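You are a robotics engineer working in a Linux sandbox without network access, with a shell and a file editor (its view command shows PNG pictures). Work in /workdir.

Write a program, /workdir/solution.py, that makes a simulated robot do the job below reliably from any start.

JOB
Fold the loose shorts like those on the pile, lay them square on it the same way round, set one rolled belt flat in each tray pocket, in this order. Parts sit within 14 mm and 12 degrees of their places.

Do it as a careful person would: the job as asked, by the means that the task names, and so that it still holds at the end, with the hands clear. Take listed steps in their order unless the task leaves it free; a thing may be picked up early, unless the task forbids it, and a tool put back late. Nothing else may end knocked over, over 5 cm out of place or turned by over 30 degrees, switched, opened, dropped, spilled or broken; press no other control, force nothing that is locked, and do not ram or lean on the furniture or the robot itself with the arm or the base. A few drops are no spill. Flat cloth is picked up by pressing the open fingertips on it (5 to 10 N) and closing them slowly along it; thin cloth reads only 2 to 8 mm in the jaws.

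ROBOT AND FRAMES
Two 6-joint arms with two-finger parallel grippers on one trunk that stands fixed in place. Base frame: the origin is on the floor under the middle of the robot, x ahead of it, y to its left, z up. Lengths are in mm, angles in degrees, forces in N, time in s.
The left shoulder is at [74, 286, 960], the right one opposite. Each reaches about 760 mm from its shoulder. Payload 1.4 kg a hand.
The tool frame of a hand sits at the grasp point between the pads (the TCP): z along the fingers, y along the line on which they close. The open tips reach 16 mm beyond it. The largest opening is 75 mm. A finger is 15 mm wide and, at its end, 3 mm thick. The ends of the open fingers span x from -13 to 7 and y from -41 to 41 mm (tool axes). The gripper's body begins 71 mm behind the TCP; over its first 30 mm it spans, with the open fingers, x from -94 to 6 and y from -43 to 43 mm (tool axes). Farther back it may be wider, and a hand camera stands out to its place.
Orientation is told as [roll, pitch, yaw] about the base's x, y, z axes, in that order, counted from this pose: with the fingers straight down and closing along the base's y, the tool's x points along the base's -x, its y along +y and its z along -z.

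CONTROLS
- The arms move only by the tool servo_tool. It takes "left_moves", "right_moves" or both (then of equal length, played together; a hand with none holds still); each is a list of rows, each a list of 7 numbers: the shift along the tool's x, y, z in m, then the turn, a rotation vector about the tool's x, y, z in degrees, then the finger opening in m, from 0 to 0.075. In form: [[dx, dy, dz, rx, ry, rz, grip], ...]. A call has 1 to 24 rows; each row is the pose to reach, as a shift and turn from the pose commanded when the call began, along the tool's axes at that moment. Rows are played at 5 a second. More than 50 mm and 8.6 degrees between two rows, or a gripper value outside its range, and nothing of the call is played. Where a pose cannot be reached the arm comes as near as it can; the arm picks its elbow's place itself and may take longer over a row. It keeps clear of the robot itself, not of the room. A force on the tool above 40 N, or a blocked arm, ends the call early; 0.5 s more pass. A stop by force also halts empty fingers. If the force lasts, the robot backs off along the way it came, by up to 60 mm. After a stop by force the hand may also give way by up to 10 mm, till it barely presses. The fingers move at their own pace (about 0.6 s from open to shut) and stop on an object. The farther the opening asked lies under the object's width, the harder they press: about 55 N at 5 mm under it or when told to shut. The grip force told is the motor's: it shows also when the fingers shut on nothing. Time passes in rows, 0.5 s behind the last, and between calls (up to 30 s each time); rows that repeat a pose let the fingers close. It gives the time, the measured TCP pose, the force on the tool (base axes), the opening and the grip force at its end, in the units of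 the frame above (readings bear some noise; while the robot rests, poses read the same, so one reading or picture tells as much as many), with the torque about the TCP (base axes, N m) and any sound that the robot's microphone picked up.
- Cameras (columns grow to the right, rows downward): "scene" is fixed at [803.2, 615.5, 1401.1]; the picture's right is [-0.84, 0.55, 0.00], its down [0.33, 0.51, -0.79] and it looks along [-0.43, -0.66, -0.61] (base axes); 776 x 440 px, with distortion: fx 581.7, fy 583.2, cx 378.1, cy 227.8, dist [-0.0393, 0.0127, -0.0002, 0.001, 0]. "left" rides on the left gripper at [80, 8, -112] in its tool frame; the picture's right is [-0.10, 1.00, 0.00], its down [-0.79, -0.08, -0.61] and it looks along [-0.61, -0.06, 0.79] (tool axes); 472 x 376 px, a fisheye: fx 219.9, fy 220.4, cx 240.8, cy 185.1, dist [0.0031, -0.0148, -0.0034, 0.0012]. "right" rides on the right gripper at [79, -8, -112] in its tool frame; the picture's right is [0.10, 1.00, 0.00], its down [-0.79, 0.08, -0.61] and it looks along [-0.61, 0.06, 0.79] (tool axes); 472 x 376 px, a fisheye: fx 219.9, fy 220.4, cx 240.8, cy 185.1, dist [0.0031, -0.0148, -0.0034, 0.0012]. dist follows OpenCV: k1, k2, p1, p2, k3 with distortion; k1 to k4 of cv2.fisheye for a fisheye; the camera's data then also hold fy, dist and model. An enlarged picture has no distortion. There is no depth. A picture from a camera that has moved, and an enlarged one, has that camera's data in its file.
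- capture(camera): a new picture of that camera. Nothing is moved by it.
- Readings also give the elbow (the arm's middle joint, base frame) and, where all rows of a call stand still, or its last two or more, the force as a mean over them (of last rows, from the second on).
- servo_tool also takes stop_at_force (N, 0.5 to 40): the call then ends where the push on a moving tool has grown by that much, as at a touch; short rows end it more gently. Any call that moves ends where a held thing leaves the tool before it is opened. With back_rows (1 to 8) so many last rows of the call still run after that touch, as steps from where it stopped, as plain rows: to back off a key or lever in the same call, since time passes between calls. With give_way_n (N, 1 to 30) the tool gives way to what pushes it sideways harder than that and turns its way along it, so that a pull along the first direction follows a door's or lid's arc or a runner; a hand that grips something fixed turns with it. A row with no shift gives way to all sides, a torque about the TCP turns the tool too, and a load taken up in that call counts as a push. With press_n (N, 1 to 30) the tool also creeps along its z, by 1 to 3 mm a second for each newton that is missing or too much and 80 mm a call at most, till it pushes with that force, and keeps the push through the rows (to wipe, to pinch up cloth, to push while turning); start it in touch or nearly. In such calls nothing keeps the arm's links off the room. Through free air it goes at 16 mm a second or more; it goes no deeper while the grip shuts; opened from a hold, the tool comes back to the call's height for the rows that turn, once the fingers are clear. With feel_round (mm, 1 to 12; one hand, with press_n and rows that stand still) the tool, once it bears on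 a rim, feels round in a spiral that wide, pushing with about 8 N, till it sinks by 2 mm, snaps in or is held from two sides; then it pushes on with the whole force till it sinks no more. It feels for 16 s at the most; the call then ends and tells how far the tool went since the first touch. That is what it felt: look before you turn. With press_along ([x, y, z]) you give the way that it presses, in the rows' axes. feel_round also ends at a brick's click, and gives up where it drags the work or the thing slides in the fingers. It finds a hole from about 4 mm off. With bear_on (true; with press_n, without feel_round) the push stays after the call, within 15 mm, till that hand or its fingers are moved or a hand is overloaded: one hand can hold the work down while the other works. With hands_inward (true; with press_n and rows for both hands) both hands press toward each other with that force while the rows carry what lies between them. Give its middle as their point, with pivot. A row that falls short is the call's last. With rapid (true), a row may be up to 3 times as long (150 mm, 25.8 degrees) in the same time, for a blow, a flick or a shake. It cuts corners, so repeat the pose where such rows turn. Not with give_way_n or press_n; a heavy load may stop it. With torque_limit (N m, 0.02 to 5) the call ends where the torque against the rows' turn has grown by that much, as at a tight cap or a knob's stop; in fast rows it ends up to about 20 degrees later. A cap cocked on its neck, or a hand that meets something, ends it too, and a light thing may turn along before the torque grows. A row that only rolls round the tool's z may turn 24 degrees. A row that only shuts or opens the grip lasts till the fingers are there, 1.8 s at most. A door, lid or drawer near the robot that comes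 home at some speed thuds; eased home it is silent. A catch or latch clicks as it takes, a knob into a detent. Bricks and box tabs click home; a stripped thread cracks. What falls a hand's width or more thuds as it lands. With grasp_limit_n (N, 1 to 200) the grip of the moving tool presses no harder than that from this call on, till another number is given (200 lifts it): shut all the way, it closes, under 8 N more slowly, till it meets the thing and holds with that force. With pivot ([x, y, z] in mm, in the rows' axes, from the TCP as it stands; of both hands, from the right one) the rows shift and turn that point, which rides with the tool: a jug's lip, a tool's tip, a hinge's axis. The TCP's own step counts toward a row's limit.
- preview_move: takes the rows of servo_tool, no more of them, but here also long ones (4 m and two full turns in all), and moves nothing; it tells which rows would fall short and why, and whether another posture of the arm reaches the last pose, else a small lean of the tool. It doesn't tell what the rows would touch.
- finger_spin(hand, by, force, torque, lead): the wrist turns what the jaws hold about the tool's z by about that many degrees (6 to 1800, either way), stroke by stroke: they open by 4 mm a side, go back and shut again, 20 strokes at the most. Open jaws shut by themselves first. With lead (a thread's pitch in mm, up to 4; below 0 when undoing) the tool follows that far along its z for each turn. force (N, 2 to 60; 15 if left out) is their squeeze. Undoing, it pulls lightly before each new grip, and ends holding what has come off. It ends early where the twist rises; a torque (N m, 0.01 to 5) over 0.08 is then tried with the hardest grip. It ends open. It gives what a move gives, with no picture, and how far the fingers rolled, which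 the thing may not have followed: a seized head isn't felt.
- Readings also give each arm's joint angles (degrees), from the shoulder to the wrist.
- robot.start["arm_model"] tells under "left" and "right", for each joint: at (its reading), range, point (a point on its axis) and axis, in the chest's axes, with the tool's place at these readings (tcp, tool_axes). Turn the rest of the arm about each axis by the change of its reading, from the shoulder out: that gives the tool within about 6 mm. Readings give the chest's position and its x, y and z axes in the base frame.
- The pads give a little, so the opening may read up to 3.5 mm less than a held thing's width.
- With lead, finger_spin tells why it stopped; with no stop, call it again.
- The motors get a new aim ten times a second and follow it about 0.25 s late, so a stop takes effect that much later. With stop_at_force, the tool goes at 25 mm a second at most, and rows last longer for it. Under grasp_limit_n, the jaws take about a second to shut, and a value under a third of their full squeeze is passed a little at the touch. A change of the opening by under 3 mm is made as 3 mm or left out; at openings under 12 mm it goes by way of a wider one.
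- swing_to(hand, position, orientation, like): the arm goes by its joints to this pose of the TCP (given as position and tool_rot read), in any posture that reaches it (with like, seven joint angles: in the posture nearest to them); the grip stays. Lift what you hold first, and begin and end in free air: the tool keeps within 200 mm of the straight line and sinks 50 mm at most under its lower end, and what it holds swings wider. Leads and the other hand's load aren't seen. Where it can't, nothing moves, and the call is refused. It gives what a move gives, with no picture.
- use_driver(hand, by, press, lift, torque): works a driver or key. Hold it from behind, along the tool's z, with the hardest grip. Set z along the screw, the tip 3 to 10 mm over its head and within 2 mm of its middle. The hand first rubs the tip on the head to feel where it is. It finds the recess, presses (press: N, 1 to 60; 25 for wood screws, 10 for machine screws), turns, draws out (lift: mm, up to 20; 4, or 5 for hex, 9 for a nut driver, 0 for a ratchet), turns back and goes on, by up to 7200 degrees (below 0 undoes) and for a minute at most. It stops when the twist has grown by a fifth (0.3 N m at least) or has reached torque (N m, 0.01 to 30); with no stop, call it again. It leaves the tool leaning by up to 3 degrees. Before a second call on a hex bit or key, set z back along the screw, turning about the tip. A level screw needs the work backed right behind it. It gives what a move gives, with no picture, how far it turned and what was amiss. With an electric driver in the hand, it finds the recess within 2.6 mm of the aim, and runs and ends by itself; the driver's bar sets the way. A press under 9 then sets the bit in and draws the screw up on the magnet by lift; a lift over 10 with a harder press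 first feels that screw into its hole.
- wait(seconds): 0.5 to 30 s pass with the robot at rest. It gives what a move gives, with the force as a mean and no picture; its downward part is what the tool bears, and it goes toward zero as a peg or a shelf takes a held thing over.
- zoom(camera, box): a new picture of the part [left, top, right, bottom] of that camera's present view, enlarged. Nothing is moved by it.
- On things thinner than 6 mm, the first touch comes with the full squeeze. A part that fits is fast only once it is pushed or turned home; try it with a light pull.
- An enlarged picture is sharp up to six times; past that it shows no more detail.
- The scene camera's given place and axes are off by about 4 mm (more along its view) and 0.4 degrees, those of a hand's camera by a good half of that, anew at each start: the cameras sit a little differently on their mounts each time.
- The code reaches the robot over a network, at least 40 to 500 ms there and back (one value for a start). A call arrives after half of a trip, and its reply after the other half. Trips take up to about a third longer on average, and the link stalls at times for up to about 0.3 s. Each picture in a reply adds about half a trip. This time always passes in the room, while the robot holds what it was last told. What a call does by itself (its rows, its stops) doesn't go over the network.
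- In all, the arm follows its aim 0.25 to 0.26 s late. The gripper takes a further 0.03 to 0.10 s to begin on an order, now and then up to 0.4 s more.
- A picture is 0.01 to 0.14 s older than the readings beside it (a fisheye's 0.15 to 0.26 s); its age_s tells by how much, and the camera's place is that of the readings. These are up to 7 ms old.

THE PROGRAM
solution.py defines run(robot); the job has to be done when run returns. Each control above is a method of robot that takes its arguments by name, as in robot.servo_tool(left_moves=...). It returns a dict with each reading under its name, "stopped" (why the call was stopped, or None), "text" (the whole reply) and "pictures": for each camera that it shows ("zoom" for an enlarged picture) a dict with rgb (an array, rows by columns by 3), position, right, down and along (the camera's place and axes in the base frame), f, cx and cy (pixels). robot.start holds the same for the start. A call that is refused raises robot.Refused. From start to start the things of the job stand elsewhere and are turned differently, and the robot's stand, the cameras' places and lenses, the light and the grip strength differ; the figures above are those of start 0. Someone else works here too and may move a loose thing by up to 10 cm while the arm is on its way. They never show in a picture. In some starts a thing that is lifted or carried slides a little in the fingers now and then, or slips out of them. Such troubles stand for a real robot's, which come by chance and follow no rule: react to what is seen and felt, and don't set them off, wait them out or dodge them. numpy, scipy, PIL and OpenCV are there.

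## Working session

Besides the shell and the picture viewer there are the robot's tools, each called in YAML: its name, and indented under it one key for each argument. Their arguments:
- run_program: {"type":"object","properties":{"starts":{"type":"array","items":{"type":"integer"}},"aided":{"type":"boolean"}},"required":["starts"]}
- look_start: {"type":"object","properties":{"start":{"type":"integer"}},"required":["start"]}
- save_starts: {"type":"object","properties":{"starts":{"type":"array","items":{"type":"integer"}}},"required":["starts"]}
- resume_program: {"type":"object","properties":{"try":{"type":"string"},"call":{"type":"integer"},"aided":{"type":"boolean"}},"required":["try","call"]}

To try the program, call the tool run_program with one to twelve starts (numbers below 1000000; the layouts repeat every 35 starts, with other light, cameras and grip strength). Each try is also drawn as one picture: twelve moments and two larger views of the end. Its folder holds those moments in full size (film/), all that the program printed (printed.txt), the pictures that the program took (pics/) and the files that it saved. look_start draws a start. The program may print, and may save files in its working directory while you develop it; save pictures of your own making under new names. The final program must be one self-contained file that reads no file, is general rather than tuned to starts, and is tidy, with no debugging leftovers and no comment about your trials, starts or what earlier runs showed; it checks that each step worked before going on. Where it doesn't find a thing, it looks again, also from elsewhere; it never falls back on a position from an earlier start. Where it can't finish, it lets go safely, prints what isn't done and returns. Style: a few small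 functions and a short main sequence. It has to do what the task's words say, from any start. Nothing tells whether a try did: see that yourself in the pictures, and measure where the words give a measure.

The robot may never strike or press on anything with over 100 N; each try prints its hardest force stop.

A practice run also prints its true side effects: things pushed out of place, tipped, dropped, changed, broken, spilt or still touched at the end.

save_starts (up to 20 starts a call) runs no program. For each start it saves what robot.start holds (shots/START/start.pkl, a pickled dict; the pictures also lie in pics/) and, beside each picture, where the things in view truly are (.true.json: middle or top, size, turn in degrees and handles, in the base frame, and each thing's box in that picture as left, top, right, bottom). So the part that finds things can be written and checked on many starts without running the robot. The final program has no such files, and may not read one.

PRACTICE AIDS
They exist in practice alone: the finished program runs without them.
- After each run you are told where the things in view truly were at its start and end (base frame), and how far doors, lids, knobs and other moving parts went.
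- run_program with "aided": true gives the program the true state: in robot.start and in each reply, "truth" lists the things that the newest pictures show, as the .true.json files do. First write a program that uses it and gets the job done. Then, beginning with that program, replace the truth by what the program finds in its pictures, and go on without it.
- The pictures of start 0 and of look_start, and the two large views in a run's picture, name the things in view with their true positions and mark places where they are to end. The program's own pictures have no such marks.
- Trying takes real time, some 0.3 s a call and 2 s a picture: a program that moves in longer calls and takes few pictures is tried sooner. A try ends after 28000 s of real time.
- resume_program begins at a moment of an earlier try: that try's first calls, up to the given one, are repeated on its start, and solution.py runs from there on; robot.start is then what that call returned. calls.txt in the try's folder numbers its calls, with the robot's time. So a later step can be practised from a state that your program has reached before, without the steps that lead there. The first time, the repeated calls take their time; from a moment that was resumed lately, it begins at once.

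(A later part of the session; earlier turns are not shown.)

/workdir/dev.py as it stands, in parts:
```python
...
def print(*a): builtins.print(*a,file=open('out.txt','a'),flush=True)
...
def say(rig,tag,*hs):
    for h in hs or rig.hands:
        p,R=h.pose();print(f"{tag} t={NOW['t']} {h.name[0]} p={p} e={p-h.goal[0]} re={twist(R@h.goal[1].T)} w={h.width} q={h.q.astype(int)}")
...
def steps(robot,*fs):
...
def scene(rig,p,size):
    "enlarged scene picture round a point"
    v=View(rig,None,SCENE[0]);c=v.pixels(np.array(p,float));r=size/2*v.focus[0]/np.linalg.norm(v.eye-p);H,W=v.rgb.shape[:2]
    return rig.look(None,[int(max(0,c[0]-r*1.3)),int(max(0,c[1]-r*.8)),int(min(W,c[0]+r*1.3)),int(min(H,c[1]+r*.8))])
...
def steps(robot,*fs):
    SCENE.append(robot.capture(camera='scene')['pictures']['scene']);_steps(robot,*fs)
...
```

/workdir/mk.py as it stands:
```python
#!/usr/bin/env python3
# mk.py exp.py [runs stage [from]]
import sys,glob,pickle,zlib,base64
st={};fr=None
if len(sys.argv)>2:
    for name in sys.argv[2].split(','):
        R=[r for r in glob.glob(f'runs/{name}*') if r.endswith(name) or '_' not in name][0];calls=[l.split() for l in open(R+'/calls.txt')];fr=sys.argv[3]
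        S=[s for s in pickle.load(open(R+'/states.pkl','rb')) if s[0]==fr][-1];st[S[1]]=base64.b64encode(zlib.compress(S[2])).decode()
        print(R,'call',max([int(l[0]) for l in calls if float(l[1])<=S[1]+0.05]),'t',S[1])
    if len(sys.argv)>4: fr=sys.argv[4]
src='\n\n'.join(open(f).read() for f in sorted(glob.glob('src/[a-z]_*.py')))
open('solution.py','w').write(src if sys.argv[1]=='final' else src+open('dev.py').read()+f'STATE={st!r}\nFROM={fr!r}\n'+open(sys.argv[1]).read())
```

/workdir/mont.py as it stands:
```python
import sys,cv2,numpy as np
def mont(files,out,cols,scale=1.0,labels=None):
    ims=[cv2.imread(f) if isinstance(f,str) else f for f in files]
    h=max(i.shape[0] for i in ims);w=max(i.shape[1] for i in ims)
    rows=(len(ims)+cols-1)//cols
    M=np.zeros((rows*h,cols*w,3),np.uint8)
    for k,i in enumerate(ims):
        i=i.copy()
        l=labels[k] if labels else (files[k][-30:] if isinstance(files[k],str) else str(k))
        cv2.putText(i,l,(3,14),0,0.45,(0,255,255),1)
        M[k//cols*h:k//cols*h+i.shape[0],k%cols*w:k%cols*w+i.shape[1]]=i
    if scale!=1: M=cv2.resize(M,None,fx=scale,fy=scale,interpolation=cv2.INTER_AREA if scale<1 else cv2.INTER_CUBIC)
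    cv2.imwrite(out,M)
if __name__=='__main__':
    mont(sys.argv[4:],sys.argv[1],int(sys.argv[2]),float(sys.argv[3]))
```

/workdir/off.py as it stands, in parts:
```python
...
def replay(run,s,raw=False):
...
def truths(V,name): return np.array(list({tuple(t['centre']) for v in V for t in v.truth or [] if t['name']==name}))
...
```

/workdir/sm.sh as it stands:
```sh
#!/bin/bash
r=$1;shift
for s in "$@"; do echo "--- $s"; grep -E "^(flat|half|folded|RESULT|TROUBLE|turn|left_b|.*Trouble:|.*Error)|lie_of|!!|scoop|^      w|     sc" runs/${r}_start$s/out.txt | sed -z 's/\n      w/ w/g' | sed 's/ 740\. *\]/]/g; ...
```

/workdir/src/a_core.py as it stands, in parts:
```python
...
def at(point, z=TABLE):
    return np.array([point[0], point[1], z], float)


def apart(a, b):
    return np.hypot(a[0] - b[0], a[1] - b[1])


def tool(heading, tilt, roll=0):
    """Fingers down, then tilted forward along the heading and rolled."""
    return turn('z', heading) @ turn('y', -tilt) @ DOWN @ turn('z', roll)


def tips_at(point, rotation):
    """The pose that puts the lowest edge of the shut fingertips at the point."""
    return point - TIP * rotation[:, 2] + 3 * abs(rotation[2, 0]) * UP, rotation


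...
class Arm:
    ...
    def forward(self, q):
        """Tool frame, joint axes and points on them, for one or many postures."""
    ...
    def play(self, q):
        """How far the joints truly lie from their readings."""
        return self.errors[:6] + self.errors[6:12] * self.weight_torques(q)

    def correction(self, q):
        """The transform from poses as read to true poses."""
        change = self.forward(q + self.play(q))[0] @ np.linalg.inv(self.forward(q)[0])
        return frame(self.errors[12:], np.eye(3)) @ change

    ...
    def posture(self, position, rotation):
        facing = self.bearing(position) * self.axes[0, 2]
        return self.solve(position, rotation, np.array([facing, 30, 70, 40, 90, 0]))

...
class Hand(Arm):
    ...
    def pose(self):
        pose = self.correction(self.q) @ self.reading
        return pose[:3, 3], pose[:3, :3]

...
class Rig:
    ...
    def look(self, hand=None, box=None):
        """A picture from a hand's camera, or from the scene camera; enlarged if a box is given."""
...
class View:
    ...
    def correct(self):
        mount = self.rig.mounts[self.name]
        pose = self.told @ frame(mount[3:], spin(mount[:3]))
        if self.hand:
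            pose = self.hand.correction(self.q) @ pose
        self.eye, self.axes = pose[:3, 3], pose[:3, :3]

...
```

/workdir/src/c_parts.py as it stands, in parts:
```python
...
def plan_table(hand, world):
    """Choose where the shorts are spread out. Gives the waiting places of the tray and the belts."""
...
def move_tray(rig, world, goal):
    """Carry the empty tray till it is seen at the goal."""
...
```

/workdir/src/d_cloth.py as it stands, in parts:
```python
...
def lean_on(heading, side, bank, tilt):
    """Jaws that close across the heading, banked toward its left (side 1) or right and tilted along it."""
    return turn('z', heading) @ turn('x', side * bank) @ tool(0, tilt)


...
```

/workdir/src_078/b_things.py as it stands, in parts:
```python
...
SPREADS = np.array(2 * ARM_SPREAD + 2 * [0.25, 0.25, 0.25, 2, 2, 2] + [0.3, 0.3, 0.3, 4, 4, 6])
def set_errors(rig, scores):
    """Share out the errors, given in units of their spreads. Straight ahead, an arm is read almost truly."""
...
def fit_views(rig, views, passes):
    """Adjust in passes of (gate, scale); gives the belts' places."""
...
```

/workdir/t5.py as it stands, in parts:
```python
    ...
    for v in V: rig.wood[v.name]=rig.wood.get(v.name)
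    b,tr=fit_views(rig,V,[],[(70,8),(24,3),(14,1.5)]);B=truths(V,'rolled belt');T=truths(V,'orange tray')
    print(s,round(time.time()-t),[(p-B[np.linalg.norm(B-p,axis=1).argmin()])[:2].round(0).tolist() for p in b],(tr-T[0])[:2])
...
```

View /workdir/v/a.png

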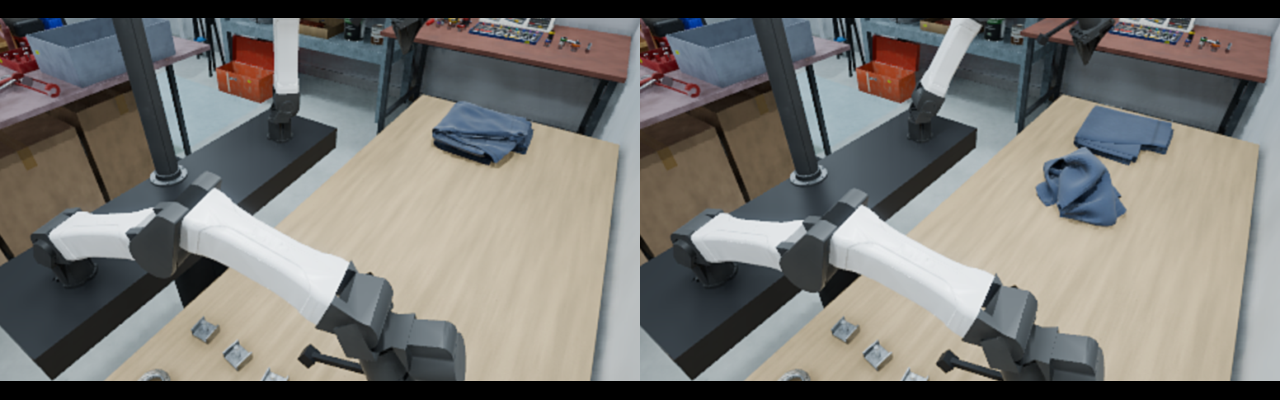

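```bash
cd /workdir; cat > t62.py <<'E'
from off import *
import off
def refit(run,s,spread):
    rig,V=replay(run,s,raw=True)
    S=[v for v in V if 'tour' in v.e['tag'] or 'survey' in v.e['tag']]
    off.SPREADS=np.array(2*spread+2*[0.25,0.25,0.25,2,2,2]+[0.3,0.3,0.3,4,4,6])
    set_errors(rig,np.zeros(48))
    for v in S: v.correct()
    belts=fit_views(rig,S,[(70,8),(24,3),(14,1.5)])
    return rig,belts,S
base=[0.6,0.8,0.8,2.5,2.5,2.5,0.001,0.05,0.05,0.15,0.3,0.3,2.5,2,2.5]
loose=[0.6,0.8,0.8,5,4,4,0.001,0.05,0.05,0.15,0.3,0.3,8,8,8]
from multiprocessing import Pool
def one(a):
    run,s=a;out=[];ref=None
    for sp in (base,loose):
        rig,belts,S=refit(run,s,sp)
        h=rig.right
        if ref is None:
            ref=[]
            for p,R in [tips_at(at((640,-190),750),tool(10,45)),(at((510,86),760),lean_on(0,1,66,0)),tips_at(at((450,-300),750),tool(0,15))]:
                q=h.posture(p,R);ref.append(q-h.play(q))
        P=[(h.correction(q)@h.forward(q)[0])[:3,3].round(0).tolist() for q in ref]
        T=truths(S,'rolled belt') if len(truths(S,'rolled belt')) else np.array([t['centre'] for t in S[0].truth if 'belt' in t['name']])
        out.append(f"{run} {s} {h.errors[:6].round(1)} {(rig.scores[27:30]*off.SPREADS[27:30]).round(1)} {P} {np.mean([(b-min(T,key=lambda t:apart(t,b)))[:2] for b in belts],0).round(1)}")
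    return '\n'.join(out)
with Pool(6) as p: print('\n'.join(p.map(one,[('088',74),('086',39),('088',41),('088',69),('088',36),('088',56),('088',38),('086',49)])))
E
time python3 t62.py; for s in 74 69 36 56 38; do ./sm.sh 088 $s | grep -E "sc \{.rows.: 5|^---|scoop" | cut -c1-190; done
```

```text
088 74 [-0.   0.6  0.1  9.6 -2.8 -1.8] [-0.3 -1.9 -1.8] [[629.0, -192.0, 763.0], [510.0, 86.0, 760.0], [446.0, -300.0, 766.0]] [-2.1  0.8]
088 74 [-0.1  0.7 -0.1  9.7 -2.8 -1.8] [-1.2 -1.8 -2.3] [[629.0, -192.0, 764.0], [510.0, 86.0, 761.0], [446.0, -300.0, 766.0]] [-2.1  1.9]
086 39 [-0.   0.4  0.2  9.3 -2.6 -1.7] [ 0.1 -2.3 -1.4] [[629.0, -192.0, 763.0], [510.0, 86.0, 760.0], [446.0, -300.0, 766.0]] [-3.5  1.1]
086 39 [-0.1  0.5 -0.   9.5 -2.7 -1.7] [ 0.2 -5.  -2.1] [[630.0, -195.0, 763.0], [511.0, 84.0, 760.0], [447.0, -303.0, 766.0]] [-2.7 -0.7]
088 41 [-0.   0.1  0.8 -2.1  0.3 -3.9] [ 0.4 -1.1  1. ] [[629.0, -192.0, 763.0], [510.0, 86.0, 760.0], [446.0, -300.0, 766.0]] [-4.5 -1. ]
088 41 [-0.   0.1  0.7 -2.1  0.3 -3.9] [ 2.1 -0.8  1.2] [[630.0, -191.0, 764.0], [511.0, 86.0, 760.0], [447.0, -300.0, 767.0]] [-3.  -0.3]
088 69 [-0.6  0.4 -0.1  0.6 -2.7 -1.3] [ 2.   0.3 -1.9] [[629.0, -192.0, 763.0], [510.0, 86.0, 760.0], [446.0, -300.0, 766.0]] [-3.  -0.1]
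088 69 [-0.3  0.5 -0.2  0.6 -2.7 -1.3] [ 4.8  1.2 -2.4] [[631.0, -190.0, 763.0], [510.0, 88.0, 760.0], [449.0, -299.0, 766.0]] [-2.4  0.7]
088 36 [ 0.6 -0.1  0.9 -2.3  1.1  3.4] [-1.3  0.1  4.1] [[629.0, -192.0, 763.0], [510.0, 86.0, 760.0], [446.0, -300.0, 766.0]] [-5.2 -0.1]
088 36 [ 0.4 -0.3  1.  -2.3  1.1  3.5] [-2.3 -0.7  5.3] [[628.0, -193.0, 764.0], [510.0, 85.0, 760.0], [445.0, -301.0, 767.0]] [-6. -1.]
088 56 [ 0.5 -0.   0.5  1.6  0.7 -0.5] [ 0.7 -1.8  3.1] [[629.0, -192.0, 763.0], [510.0, 86.0, 760.0], [446.0, -300.0, 766.0]] [-2.7  1.1]
088 56 [ 0.6 -0.   0.4  1.5  0.7 -0.5] [ 3.5 -0.6  3.9] [[631.0, -191.0, 764.0], [512.0, 87.0, 761.0], [448.0, -299.0, 767.0]] [-0.1  2.5]
088 38 [ 0.5 -0.1  0.4  1.6  1.3 -0.6] [-1.  -0.   2.2] [[629.0, -192.0, 763.0], [510.0, 86.0, 760.0], [446.0, -300.0, 766.0]] [-4.4  0.2]
088 38 [ 0.3 -0.3  0.4  1.6  1.3 -0.6] [-0.6  0.9  2.7] [[630.0, -192.0, 764.0], [512.0, 86.0, 760.0], [446.0, -299.0, 767.0]] [-3.3  1.1]
086 49 [-0.3 -0.   0.2 -0.5 -2.1  3. ] [ 1.5 -0.6  0.2] [[629.0, -192.0, 763.0], [510.0, 86.0, 760.0], [446.0, -300.0, 766.0]] [-3.  -0.5]
086 49 [-0.1  0.1  0.1 -0.5 -2.1  3. ] [ 4.5 -1.2  0.3] [[631.0, -192.0, 764.0], [511.0, 86.0, 760.0], [449.0, -300.0, 766.0]] [-1.5 -1.2]
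--- 74
     sc {'rows': 5, 'hold': 1, 'push': 3} l e=[ 0.7  2.9 -0.2] F=[-1.9 -1.4  4.1] T=-0.8 r e=[-3.8 -3.9 -3.9] F=[-2.6 -0.7  4.4] T=0.7
451 scoop ( {left:([460.4 342.5 742. ] R) right:([510.3  86.1 739. ] R)} 45 28) -> True w 3.7 3.6
     sc {'rows': 5, 'hold': 1, 'push': 3} l e=[-13.   2.  -3.] F=[-10.6   3.5  19.3] T=0.0
504 scoop ( {left:([355.8 240.7 743. ] R)} 70 8) -> True w 3.2 0.0
--- 69
     sc {'rows': 5, 'hold': 1, 'push': 3} l e=[-0.7  2.1 -2.1] F=[-2.4 -1.4  3.3] T=-2.1 r e=[-1.5 -3.2  1. ] F=[-3.3 -1.6  4.3] T=0.7
492 scoop ( {left:([461.  326.2 742. ] R) right:([510.  74. 739.] R)} 45 28) -> False w 4.2 1.9
     sc {'rows': 5, 'hold': 1, 'push': 3} l e=[-2.7  1.2 -2.2] F=[-3.5 -1.2  5.4] T=-1.4 r e=[-3.3 -1.8  0.9] F=[-3.9 -1.6  5.1] T=0.3
523 scoop ( {left:([462.7 317.4 742. ] R) right:([507.2  88.6 739. ] R)} 45 34) -> True w 4.8 6.5
     sc {'rows': 5, 'hold': 1, 'push': 3} l e=[-12.4   2.8  -4.2] F=[-10.1   4.6  24.1] T=-2.7
590 scoop ( {left:([338.2 216.6 743. ] R)} 70 8) -> True w 4.2 0.0
--- 36
     sc {'rows': 5, 'hold': 1, 'push': 3} l e=[-1.5  2.2 -2.9] F=[-0.7  0.4  4.3] T=-1.1 r e=[-0.4 -0.2  5.2] F=[-2.9 -0.8  4.6] T=-1.4
477 scoop ( {left:([463.2 305.1 742. ] R) right:([513.5  46.3 739. ] R)} 45 28) -> True w 4.0 4.0
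     sc {'rows': 5, 'hold': 1, 'push': 3} l e=[-1.8  4.  -2.7] F=[-2.1 -0.4  2.8] T=-0.2 r e=[-3.8 -3.1  0.3] F=[-3.9 -1.   4.2] T=5.6
509 scoop ( {left:([463.7 302.7 742. ] R) right:([512.8  50.2 745. ] R)} 45 34) -> True w 4.1 3.1
     sc {'rows': 5, 'hold': 1, 'push': 3} l e=[-1.1  3.3 -0.2] F=[-5.  -2.1  4.4] T=-0.4 r e=[-2.3 -0.2  5.4] F=[-3.7 -2.1  5.8] T=-2.1
539 scoop ( {left:([462.  311.6 742. ] R) right:([510.8  60.2 739. ] R)} 45 40) -> True w 3.8 4.1
     sc {'rows': 5, 'hold': 1, 'push': 3} l e=[-1.1  2.1  0.8] F=[-3.5 -1.5  4.8] T=-1.1 r e=[-2.8 -2.8  5.4] F=[-7.  -3.6  7.8] T=-2.7
571 scoop ( {left:([461.2 315.5 742. ] R) right:([509.6  66.3 739. ] R)} 45 40) -> True w 4.1 4.1
--- 56
     sc {'rows': 5, 'hold': 1, 'push': 3} l e=[-2.7  1.8  0.7] F=[-2.4 -1.6  4.6] T=-0.9 r e=[-1.7 -2.4  5.3] F=[-3.5 -1.3  5.9] T=-0.2
415 scoop ( {left:([460. 290. 742.] R) right:([508.9  38.6 739. ] R)} 45 28) -> True w 3.7 4.2
     sc {'rows': 5, 'hold': 1, 'push': 3} l e=[-2.5  0.9  0.6] F=[-1.7  0.4  5.2] T=-2.2 r e=[-4.8 -2.  -0.3] F=[-9.6 -4.2  7.6] T=-1.7
444 scoop ( {left:([460.7 286.5 742. ] R) right:([505.9  54.  745. ] R)} 45 34) -> True w 7.0 4.4
     sc {'rows': 5, 'hold': 1, 'push': 3} l e=[-0.5  2.1  0.8] F=[-2.3  0.8  5. ] T=-0.6 r e=[-1.3 -2.1  4.8] F=[-9.2 -3.5  8.5] T=-0.9
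473 scoop ( {left:([458.9 295.4 742. ] R) right:([504.4  61.3 739. ] R)} 45 40) -> True w 6.8 4.4
     sc {'rows': 5, 'hold': 1, 'push': 3} l e=[-11.1   4.7  -1.2] F=[-10.9   6.5  23.3] T=-1.5
526 scoop ( {left:([351.8 173.1 743. ] R)} 70 8) -> True w 7.7 0.0
--- 38
     sc {'rows': 5, 'hold': 1, 'push': 3} l e=[-2.5  1.4 -2.7] F=[-2.4 -1.9  4.8] T=-2.5 r e=[-2.   0.   2.6] F=[-1.4 -1.4  5.7] T=0.4
397 scoop ( {left:([460.5 297.3 742. ] R) right:([512.3  30.8 739. ] R)} 45 28) -> True w 4.3 3.8
     sc {'rows': 5, 'hold': 1, 'push': 3} l e=[-3.1  1.6 -2.7] F=[-2.1 -1.6  3.9] T=-1.7 r e=[-3.  -1.8 -3. ] F=[-3.2 -0.7  4.4] T=-1.6
426 scoop ( {left:([463.1 283.8 742. ] R) right:([516.   11.6 745. ] R)} 45 34) -> True w 4.3 3.5
     sc {'rows': 5, 'hold': 1, 'push': 3} l e=[-1.5  2.4 -2.5] F=[-1.  -1.1  2.5] T=-2.4 r e=[-4.  -1.   2.9] F=[ 1.8 -0.9  1.9] T=-1.2
457 scoop ( {left:([463.3 283.1 742. ] R) right:([513.6  23.9 739. ] R)} 45 40) -> True w 4.3 4.1
     sc {'rows': 5, 'hold': 1, 'push': 3} l e=[-1.2  1.8 -2.8] F=[-1.2 -0.4  3.8] T=-2.3 r e=[-0.7 -1.   2.8] F=[-8.4  0.   5.5] T=-0.3
486 scoop ( {left:([463.2 283.5 742. ] R) right:([513.6  24.3 739. ] R)} 45 40) -> True w 4.3 4.1
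real	1m32.637s
user	2m41.622s
sys	0m17.996s
```

```bash
cd /workdir; cat > x12.py <<'E'
_lower,_rise=lower,rise
def lower(rig,hand,pose,opening=None):
    r=_lower(rig,hand,pose,opening);say(rig,f'lower {r} tilt {np.degrees(np.arccos(-pose[1][2,2])):.0f} trim {hand.trim} F {NOW["r"][hand.name+"_wrist_force"]}',hand)
    if opening: rig.look(hand);scene(rig,pose[0],220)
    return r
def rise(rig,hand,height=65,opening=None):
    r=_rise(rig,hand,height,opening);say(rig,f'rise {r} {opening}',hand);return r
def trays(rig,world):
    world.pile=at((490,840));spot,spots=plan_table(rig.right,world);print(spot,world.tray)
    for goal in (spot,world.home,spot,world.home):
        try: move_tray(rig,world,goal)
        except Trouble as e: print(e);break
def run(robot): steps(robot,survey,trays)
E
./mk.py x12.py
```

```text
(no output)
```

run_program:
  starts: [74,39,41]
  aided: true

```text
start 74: the program ran to its end; ended at 139 s after 127 calls; force stops 0; side effects: none; picture: runs/089_start74/film.png
truly, at the start (base frame, mm): blue work shorts middle [482.0, 461.0, 773.0], its own corners (two of the hem, then the upper outer ends) [[434.0, 459.0, 741.0], [472.0, 351.0, 741.0], [580.0, 368.0, 747.0], [570.0, 494.0, 742.0]], the middle of its top edge [529.0, 399.0, 741.0], 18% lying open; orange tray middle [530.0, 102.0, 751.0], turned -158.0 degrees; rolled belt middle [285.0, 20.0, 758.0], turned -75.0 degrees; rolled belt middle [454.0, -127.0, 758.0], turned 79.0 degrees; rolled belt middle [346.0, 235.0, 758.0], turned 89.0 degrees; rolled belt middle [377.0, 70.0, 758.0], turned 173.0 degrees; clip body middle [270.0, -210.0, 759.0], turned -86.0 degrees; clip body middle [355.0, -214.0, 759.0], turned -97.0 degrees; clip body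 middle [440.0, -218.0, 759.0], turned -81.0 degrees; lot tag middle [515.0, -210.0, 759.0], turned -82.0 degrees
truly, at the end (base frame, mm): blue work shorts middle [482.0, 461.0, 773.0], its own corners (two of the hem, then the upper outer ends) [[434.0, 459.0, 741.0], [472.0, 351.0, 741.0], [580.0, 368.0, 747.0], [570.0, 494.0, 742.0]], the middle of its top edge [529.0, 399.0, 741.0], 18% lying open; orange tray middle [680.0, -193.0, 751.0], turned 180.0 degrees; rolled belt middle [285.0, 20.0, 758.0], turned -75.0 degrees; rolled belt middle [454.0, -127.0, 758.0], turned 79.0 degrees; rolled belt middle [346.0, 235.0, 758.0], turned 89.0 degrees; rolled belt middle [377.0, 70.0, 758.0], turned 173.0 degrees; lot tag middle [515.0, -210.0, 759.0], turned -82.0 degrees; clip body middle [440.0, -218.0, 759.0], turned -81.0 degrees; clip body middle [355.0, -214.0, 759.0], turned -97.0 degrees; leaflet middle [689.0, -500.0, 873.0], turned -90.0 degrees; clip body middle [270.0, -210.0, 759.0], turned -86.0 degrees
   ~~~~~~~~~~~~^^
Refused: 445 is not a number from 0 to 440

start 39: the program ran to its end; ended at 148 s after 124 calls; force stops 0; side effects: none; picture: runs/089_start39/film.png
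truly, at the start (base frame, mm): blue work shorts middle [482.0, 461.0, 773.0], its own corners (two of the hem, then the upper outer ends) [[434.0, 459.0, 741.0], [472.0, 351.0, 741.0], [580.0, 368.0, 747.0], [570.0, 494.0, 742.0]], the middle of its top edge [529.0, 399.0, 741.0], 18% lying open; orange tray middle [530.0, 102.0, 751.0], turned -158.0 degrees; rolled belt middle [285.0, 20.0, 758.0], turned -75.0 degrees; rolled belt middle [454.0, -127.0, 758.0], turned 79.0 degrees; rolled belt middle [346.0, 235.0, 758.0], turned 89.0 degrees; rolled belt middle [377.0, 70.0, 758.0], turned 173.0 degrees; clip body middle [270.0, -210.0, 759.0], turned -86.0 degrees; clip body middle [355.0, -214.0, 759.0], turned -97.0 degrees; clip body middle [440.0, -218.0, 759.0], turned -81.0 degrees; lot tag middle [515.0, -210.0, 759.0], turned -82.0 degrees
truly, at the end (base frame, mm): blue work shorts middle [482.0, 461.0, 773.0], its own corners (two of the hem, then the upper outer ends) [[434.0, 459.0, 741.0], [472.0, 351.0, 741.0], [580.0, 368.0, 747.0], [570.0, 494.0, 742.0]], the middle of its top edge [529.0, 399.0, 741.0], 18% lying open; orange tray middle [680.0, -192.0, 751.0], turned 180.0 degrees; rolled belt middle [285.0, 20.0, 758.0], turned -75.0 degrees; rolled belt middle [454.0, -127.0, 758.0], turned 79.0 degrees; rolled belt middle [346.0, 235.0, 758.0], turned 89.0 degrees; rolled belt middle [377.0, 70.0, 758.0], turned 173.0 degrees; lot tag middle [515.0, -210.0, 759.0], turned -82.0 degrees; clip body middle [440.0, -218.0, 759.0], turned -81.0 degrees; clip body middle [355.0, -214.0, 759.0], turned -97.0 degrees; leaflet middle [689.0, -500.0, 873.0], turned -90.0 degrees; clip body middle [270.0, -210.0, 759.0], turned -86.0 degrees
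   ~~~~~~~~~~~~^^
Refused: 471 is not a number from 0 to 440

start 41: the program ran to its end; ended at 267 s after 198 calls; force stops 0; side effects: none; picture: runs/089_start41/film.png
truly, at the start (base frame, mm): blue work shorts middle [404.0, 463.0, 773.0], its own corners (two of the hem, then the upper outer ends) [[358.0, 479.0, 741.0], [358.0, 364.0, 741.0], [465.0, 344.0, 747.0], [498.0, 465.0, 742.0]], the middle of its top edge [427.0, 389.0, 741.0], 18% lying open; orange tray middle [599.0, 197.0, 751.0], turned -8.0 degrees; rolled belt middle [391.0, 131.0, 758.0], turned 175.0 degrees; rolled belt middle [455.0, -28.0, 758.0], turned 33.0 degrees; rolled belt middle [309.0, -52.0, 758.0], turned 38.0 degrees; rolled belt middle [603.0, 49.0, 758.0], turned -49.0 degrees; looped wire rope middle [330.0, -515.0, 759.0], turned -90.0 degrees; rope rest middle [330.0, -500.0, 747.0], turned -90.0 degrees; clip body middle [320.0, -210.0, 759.0], turned -86.0 degrees; clip body middle [405.0, -214.0, 759.0], turned -97.0 degrees; clip body middle [490.0, -218.0, 759.0], turned -81.0 degrees; lot tag middle [565.0, -210.0, 759.0], turned -82.0 degrees
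truly, at the end (base frame, mm): blue work shorts middle [404.0, 463.0, 773.0], its own corners (two of the hem, then the upper outer ends) [[358.0, 479.0, 741.0], [358.0, 364.0, 741.0], [465.0, 344.0, 747.0], [498.0, 465.0, 742.0]], the middle of its top edge [427.0, 389.0, 741.0], 18% lying open; orange tray middle [599.0, 195.0, 751.0], turned -8.0 degrees; rolled belt middle [391.0, 131.0, 758.0], turned 175.0 degrees; rolled belt middle [455.0, -28.0, 758.0], turned 33.0 degrees; rolled belt middle [309.0, -52.0, 758.0], turned 38.0 degrees; rolled belt middle [605.0, 38.0, 758.0], turned -55.0 degrees; clip body middle [405.0, -214.0, 759.0], turned -97.0 degrees; clip body middle [490.0, -218.0, 759.0], turned -81.0 degrees; lot tag middle [565.0, -210.0, 759.0], turned -82.0 degrees; clip body middle [320.0, -210.0, 759.0], turned -86.0 degrees
```

```bash
cd /workdir; for s in 74 41; do grep -v "^  \(File\|  [a-z~^]\)" runs/089_start$s/out.txt | cut -c1-230; done; sed -i 's/rig.look(hand);scene(rig,pose\[0\],220)/rig.look(hand)/' x12.py; ./mk.py x12.py
```

```text
== survey t 0 real 1
== trays t 83.1 real 104
(array([ 690., -190.,  740.]), np.float64(0.0)) (array([526.9, 103.3, 751. ]), np.float64(22.292223719918923))
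lower True tilt 25 trim [1.  1.4 2.1] F [0.5, -0.4, -0.6] t=108.9 r p=[485.7  89.6 772. ] e=[1.3 1.9 6.2] re=[0.1 0.1 0.1] w=34.5 q=[ 47  61  55  29 102  24]
rise True 0 t=113.7 r p=[480.8  82.9 819.5] e=[ -3.6  -4.8 -11.3] re=[-1.4  1.6  0.1] w=3.1 q=[ 47  58  49  40 102  24]
lower True tilt 25 trim [6.7 1.7 8.6] F [-1.0, -0.6, -1.1] t=120.8 r p=[ 644.7 -189.7  768.6] e=[-0.6  0.3  2.9] re=[-0.4  1.7 -0.1] w=3.1 q=[13 64 51 31 98 13]
rise True 30 t=123.0 r p=[ 651.6 -189.3  842.9] e=[ 6.4  0.7 12.2] re=[ 0.2 -0.4 -0.1] w=29.9 q=[12 60 42 42 98 13]
lower True tilt 25 trim [ 1.5 -0.1  0.9] F [-3.0, -0.7, 1.0] t=135.7 r p=[ 635.8 -191.4  769.3] e=[0.7 0.1 3.5] re=[ 0.  -0.1  0.3] w=33.0 q=[13 59 61 24 98 14]
              ~^^^^^^^^^^^
         ~~~~~~~~~^^^^^^^^^^^^^^^^
           ~~~~~^^^^^^^^^^^^^^^^^^^^^
                               ~~~~~^^^^^^^^^^^^^^^^^
           ~~~~~~~~^^^^^^^^^^^^^^^^^^^^^^^^^^^^^^^^^^^^^^^^^^^^^^^^^^^^^^^^^^^^^^^^^^^^^^^^^^^^^^^^^^^^^^^^^^^^^^^^^^
            ~~~~~~~~~^^^^^^^^^^^^^^^^^^^^^^^^^^^^^^
           ~~~~~~~~~~~~^^
Refused: 445 is not a number from 0 to 440

== survey t 0 real 1
== trays t 93.8 real 113
(array([ 682., -194.,  740.]), np.float64(0.0)) (array([593.7, 195.5, 751. ]), np.float64(-7.768658717819356))
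lower True tilt 40 trim [-0.7  0.3 -3.3] F [-9.3, -8.7, 3.1] t=123.1 r p=[535.9 132.4 767.1] e=[-0.9  1.   2.9] re=[ 5.6 -6.   3.7] w=34.0 q=[ 46  81  27  35 119  47]
rise True 0 t=129.3 r p=[528.2 124.2 805.3] e=[ -8.6  -7.2 -23.9] re=[ 3.7 -4.1  4.2] w=3.0 q=[ 46  77  26  43 119  46]
lower True tilt 40 trim [9.7 4.2 9.1] F [-2.2, -0.5, 1.5] t=137.7 r p=[ 643.2 -264.6  776.9] e=[ 9.5  2.4 12.7] re=[-0.1 -0.2  0. ] w=3.0 q=[ 3 57 72 10 92  6]
rise True 30 t=140.3 r p=[ 642.9 -264.5  833.8] e=[9.2 2.5 4.6] re=[-0.2  0.3 -0. ] w=30.0 q=[ 3 52 68 20 92  6]
lower True tilt 40 trim [-1.8 -1.7 -4.3] F [0.9, -0.2, 1.3] t=153.5 r p=[ 635.1 -266.2  764.2] e=[-0.4 -0.   0. ] re=[ 0.2 -0.1  0.3] w=32.9 q=[ 3 57 75  7 92  6]
rise True 0 t=159.7 r p=[ 622.4 -267.   805.8] e=[-13.2  -0.8 -23.4] re=[-0.3  3.1  0.2] w=3.0 q=[ 3 52 74 17 92  6]
lower True tilt 40 trim [10.3  6.8 18.4] F [4.6, 5.0, -3.1] t=168.3 r p=[537.1 131.  771.4] e=[1.1 1.3 7.2] re=[ 5.  -5.7  5.1] w=3.0 q=[ 46  80  27  35 119  45]
rise True 30 t=171.2 r p=[545.2 136.2 844.1] e=[ 9.2  6.5 14.9] re=[ 7.5 -9.   5. ] w=30.0 q=[ 46  73  27  38 119  45]
lower True tilt 40 trim [-0.3 -0.9 -3.6] F [-0.2, -0.5, 2.2] t=185.7 r p=[541.6 133.4 767.2] e=[ 0.5 -0.1  3. ] re=[ 5.3 -5.5  3. ] w=33.2 q=[ 46  82  26  34 117  42]
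rise True 0 t=191.9 r p=[532.7 123.2 802.3] e=[ -8.4 -10.2 -26.8] re=[ 2.9 -3.5  3.5] w=3.0 q=[ 46  76  28  40 117  41]
lower True tilt 40 trim [9.8 2.5 8. ] F [-5.8, -0.1, 2.4] t=200.5 r p=[ 643.7 -264.3  776.6] e=[10.   2.7 12.4] re=[-0.1 -0.2  0. ] w=3.0 q=[ 3 57 71 10 92  6]
rise True 30 t=203.1 r p=[ 642.7 -266.7  832.3] e=[9.  0.3 3.1] re=[-0.   0.3 -0.1] w=30.0 q=[ 3 52 68 20 92  6]
lower True tilt 40 trim [ 1.9 -1.5 -2.3] F [-0.8, -1.1, 0.9] t=216.9 r p=[ 640.2 -266.1  766.6] e=[2.2 0.4 2.4] re=[ 0.1 -0.2  0.3] w=34.0 q=[ 3 58 73  8 91  5]
rise True 0 t=223.1 r p=[ 628.5 -268.1  810.1] e=[ -9.5  -1.5 -19.1] re=[-0.3  2.9  0.2] w=3.0 q=[ 3 52 71 19 91  5]
lower True tilt 40 trim [10.4  7.3 18.3] F [-2.6, -2.7, -1.0] t=231.6 r p=[538.  131.1 774. ] e=[2.  1.4 9.8] re=[ 5.1 -6.   5.1] w=3.0 q=[ 46  80  28  35 119  45]
rise True 30 t=234.2 r p=[544.4 138.1 839. ] e=[8.4 8.4 9.8] re=[ 7.5 -8.7  5.1] w=30.0 q=[ 46  75  25  39 119  45]
lower True tilt 55 trim [-0.5 -1.7 -4.1] F [-2.0, -1.3, 0.5] t=247.1 r p=[515.1 155.8 759.5] e=[-2.2 -0.7 -2.1] re=[-0.3  0.4 -0.3] w=33.2 q=[ 37  78  41  19  51 -30]
rise True 0 t=253.2 r p=[507.7 148.6 801.4] e=[ -9.5  -8.  -25.2] re=[-2.2  2.8 -0.3] w=3.5 q=[ 36  72  40  28  51 -30]
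lower True tilt 55 trim [ 6.8  6.9 12.1] F [-3.3, -3.3, 0.2] t=258.7 r p=[516.  156.6 766. ] e=[1.5 1.8 4.3] re=[-1.6  2.1 -0.5] w=3.5 q=[ 37  76  42  18  55 -25]
rise True 30 t=261.3 r p=[521.  159.8 831.7] e=[6.5 5.1 5.1] re=[-0.5  0.4 -0.3] w=29.4 q=[ 37  70  40  25  55 -25]
== end t 264.8 real 244
```

run_program:
  starts: [74,39]
  aided: true

```text
start 74: the program ran to its end; ended at 210 s after 183 calls; force stops 0; side effects: none; picture: runs/090_start74/film.png
truly, at the start (base frame, mm): blue work shorts middle [482.0, 461.0, 773.0], its own corners (two of the hem, then the upper outer ends) [[434.0, 459.0, 741.0], [472.0, 351.0, 741.0], [580.0, 368.0, 747.0], [570.0, 494.0, 742.0]], the middle of its top edge [529.0, 399.0, 741.0], 18% lying open; orange tray middle [530.0, 102.0, 751.0], turned -158.0 degrees; rolled belt middle [285.0, 20.0, 758.0], turned -75.0 degrees; rolled belt middle [454.0, -127.0, 758.0], turned 79.0 degrees; rolled belt middle [346.0, 235.0, 758.0], turned 89.0 degrees; rolled belt middle [377.0, 70.0, 758.0], turned 173.0 degrees; clip body middle [270.0, -210.0, 759.0], turned -86.0 degrees; clip body middle [355.0, -214.0, 759.0], turned -97.0 degrees; clip body middle [440.0, -218.0, 759.0], turned -81.0 degrees; lot tag middle [515.0, -210.0, 759.0], turned -82.0 degrees
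truly, at the end (base frame, mm): blue work shorts middle [482.0, 461.0, 773.0], its own corners (two of the hem, then the upper outer ends) [[434.0, 459.0, 741.0], [472.0, 351.0, 741.0], [580.0, 368.0, 747.0], [570.0, 494.0, 742.0]], the middle of its top edge [529.0, 399.0, 741.0], 18% lying open; orange tray middle [685.0, -190.0, 751.0], turned -180.0 degrees; rolled belt middle [285.0, 20.0, 758.0], turned -75.0 degrees; rolled belt middle [454.0, -127.0, 758.0], turned 79.0 degrees; rolled belt middle [346.0, 235.0, 758.0], turned 89.0 degrees; rolled belt middle [377.0, 70.0, 758.0], turned 173.0 degrees; lot tag middle [515.0, -210.0, 759.0], turned -82.0 degrees; clip body middle [440.0, -218.0, 759.0], turned -81.0 degrees; clip body middle [355.0, -214.0, 759.0], turned -97.0 degrees; leaflet middle [689.0, -500.0, 873.0], turned -90.0 degrees; clip body middle [270.0, -210.0, 759.0], turned -86.0 degrees

start 39: the program ran to its end; ended at 416 s after 334 calls; force stops 7, the hardest at 40 N; side effects: none; picture: runs/090_start39/film.png
truly, at the start (base frame, mm): blue work shorts middle [482.0, 461.0, 773.0], its own corners (two of the hem, then the upper outer ends) [[434.0, 459.0, 741.0], [472.0, 351.0, 741.0], [580.0, 368.0, 747.0], [570.0, 494.0, 742.0]], the middle of its top edge [529.0, 399.0, 741.0], 18% lying open; orange tray middle [530.0, 102.0, 751.0], turned -158.0 degrees; rolled belt middle [285.0, 20.0, 758.0], turned -75.0 degrees; rolled belt middle [454.0, -127.0, 758.0], turned 79.0 degrees; rolled belt middle [346.0, 235.0, 758.0], turned 89.0 degrees; rolled belt middle [377.0, 70.0, 758.0], turned 173.0 degrees; clip body middle [270.0, -210.0, 759.0], turned -86.0 degrees; clip body middle [355.0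, -214.0, 759.0], turned -97.0 degrees; clip body middle [440.0, -218.0, 759.0], turned -81.0 degrees; lot tag middle [515.0, -210.0, 759.0], turned -82.0 degrees
truly, at the end (base frame, mm): blue work shorts middle [482.0, 461.0, 773.0], its own corners (two of the hem, then the upper outer ends) [[434.0, 459.0, 741.0], [472.0, 351.0, 741.0], [580.0, 368.0, 747.0], [570.0, 494.0, 742.0]], the middle of its top edge [529.0, 399.0, 741.0], 18% lying open; orange tray middle [535.0, 107.0, 751.0], turned -158.0 degrees; rolled belt middle [285.0, 20.0, 758.0], turned -75.0 degrees; rolled belt middle [454.0, -127.0, 758.0], turned 79.0 degrees; rolled belt middle [346.0, 235.0, 758.0], turned 89.0 degrees; rolled belt middle [377.0, 70.0, 758.0], turned 173.0 degrees; clip body middle [440.0, -218.0, 759.0], turned -81.0 degrees; lot tag middle [515.0, -210.0, 759.0], turned -82.0 degrees; clip body middle [355.0, -214.0, 759.0], turned -97.0 degrees; clip body middle [270.0, -210.0, 759.0], turned -86.0 degrees
```

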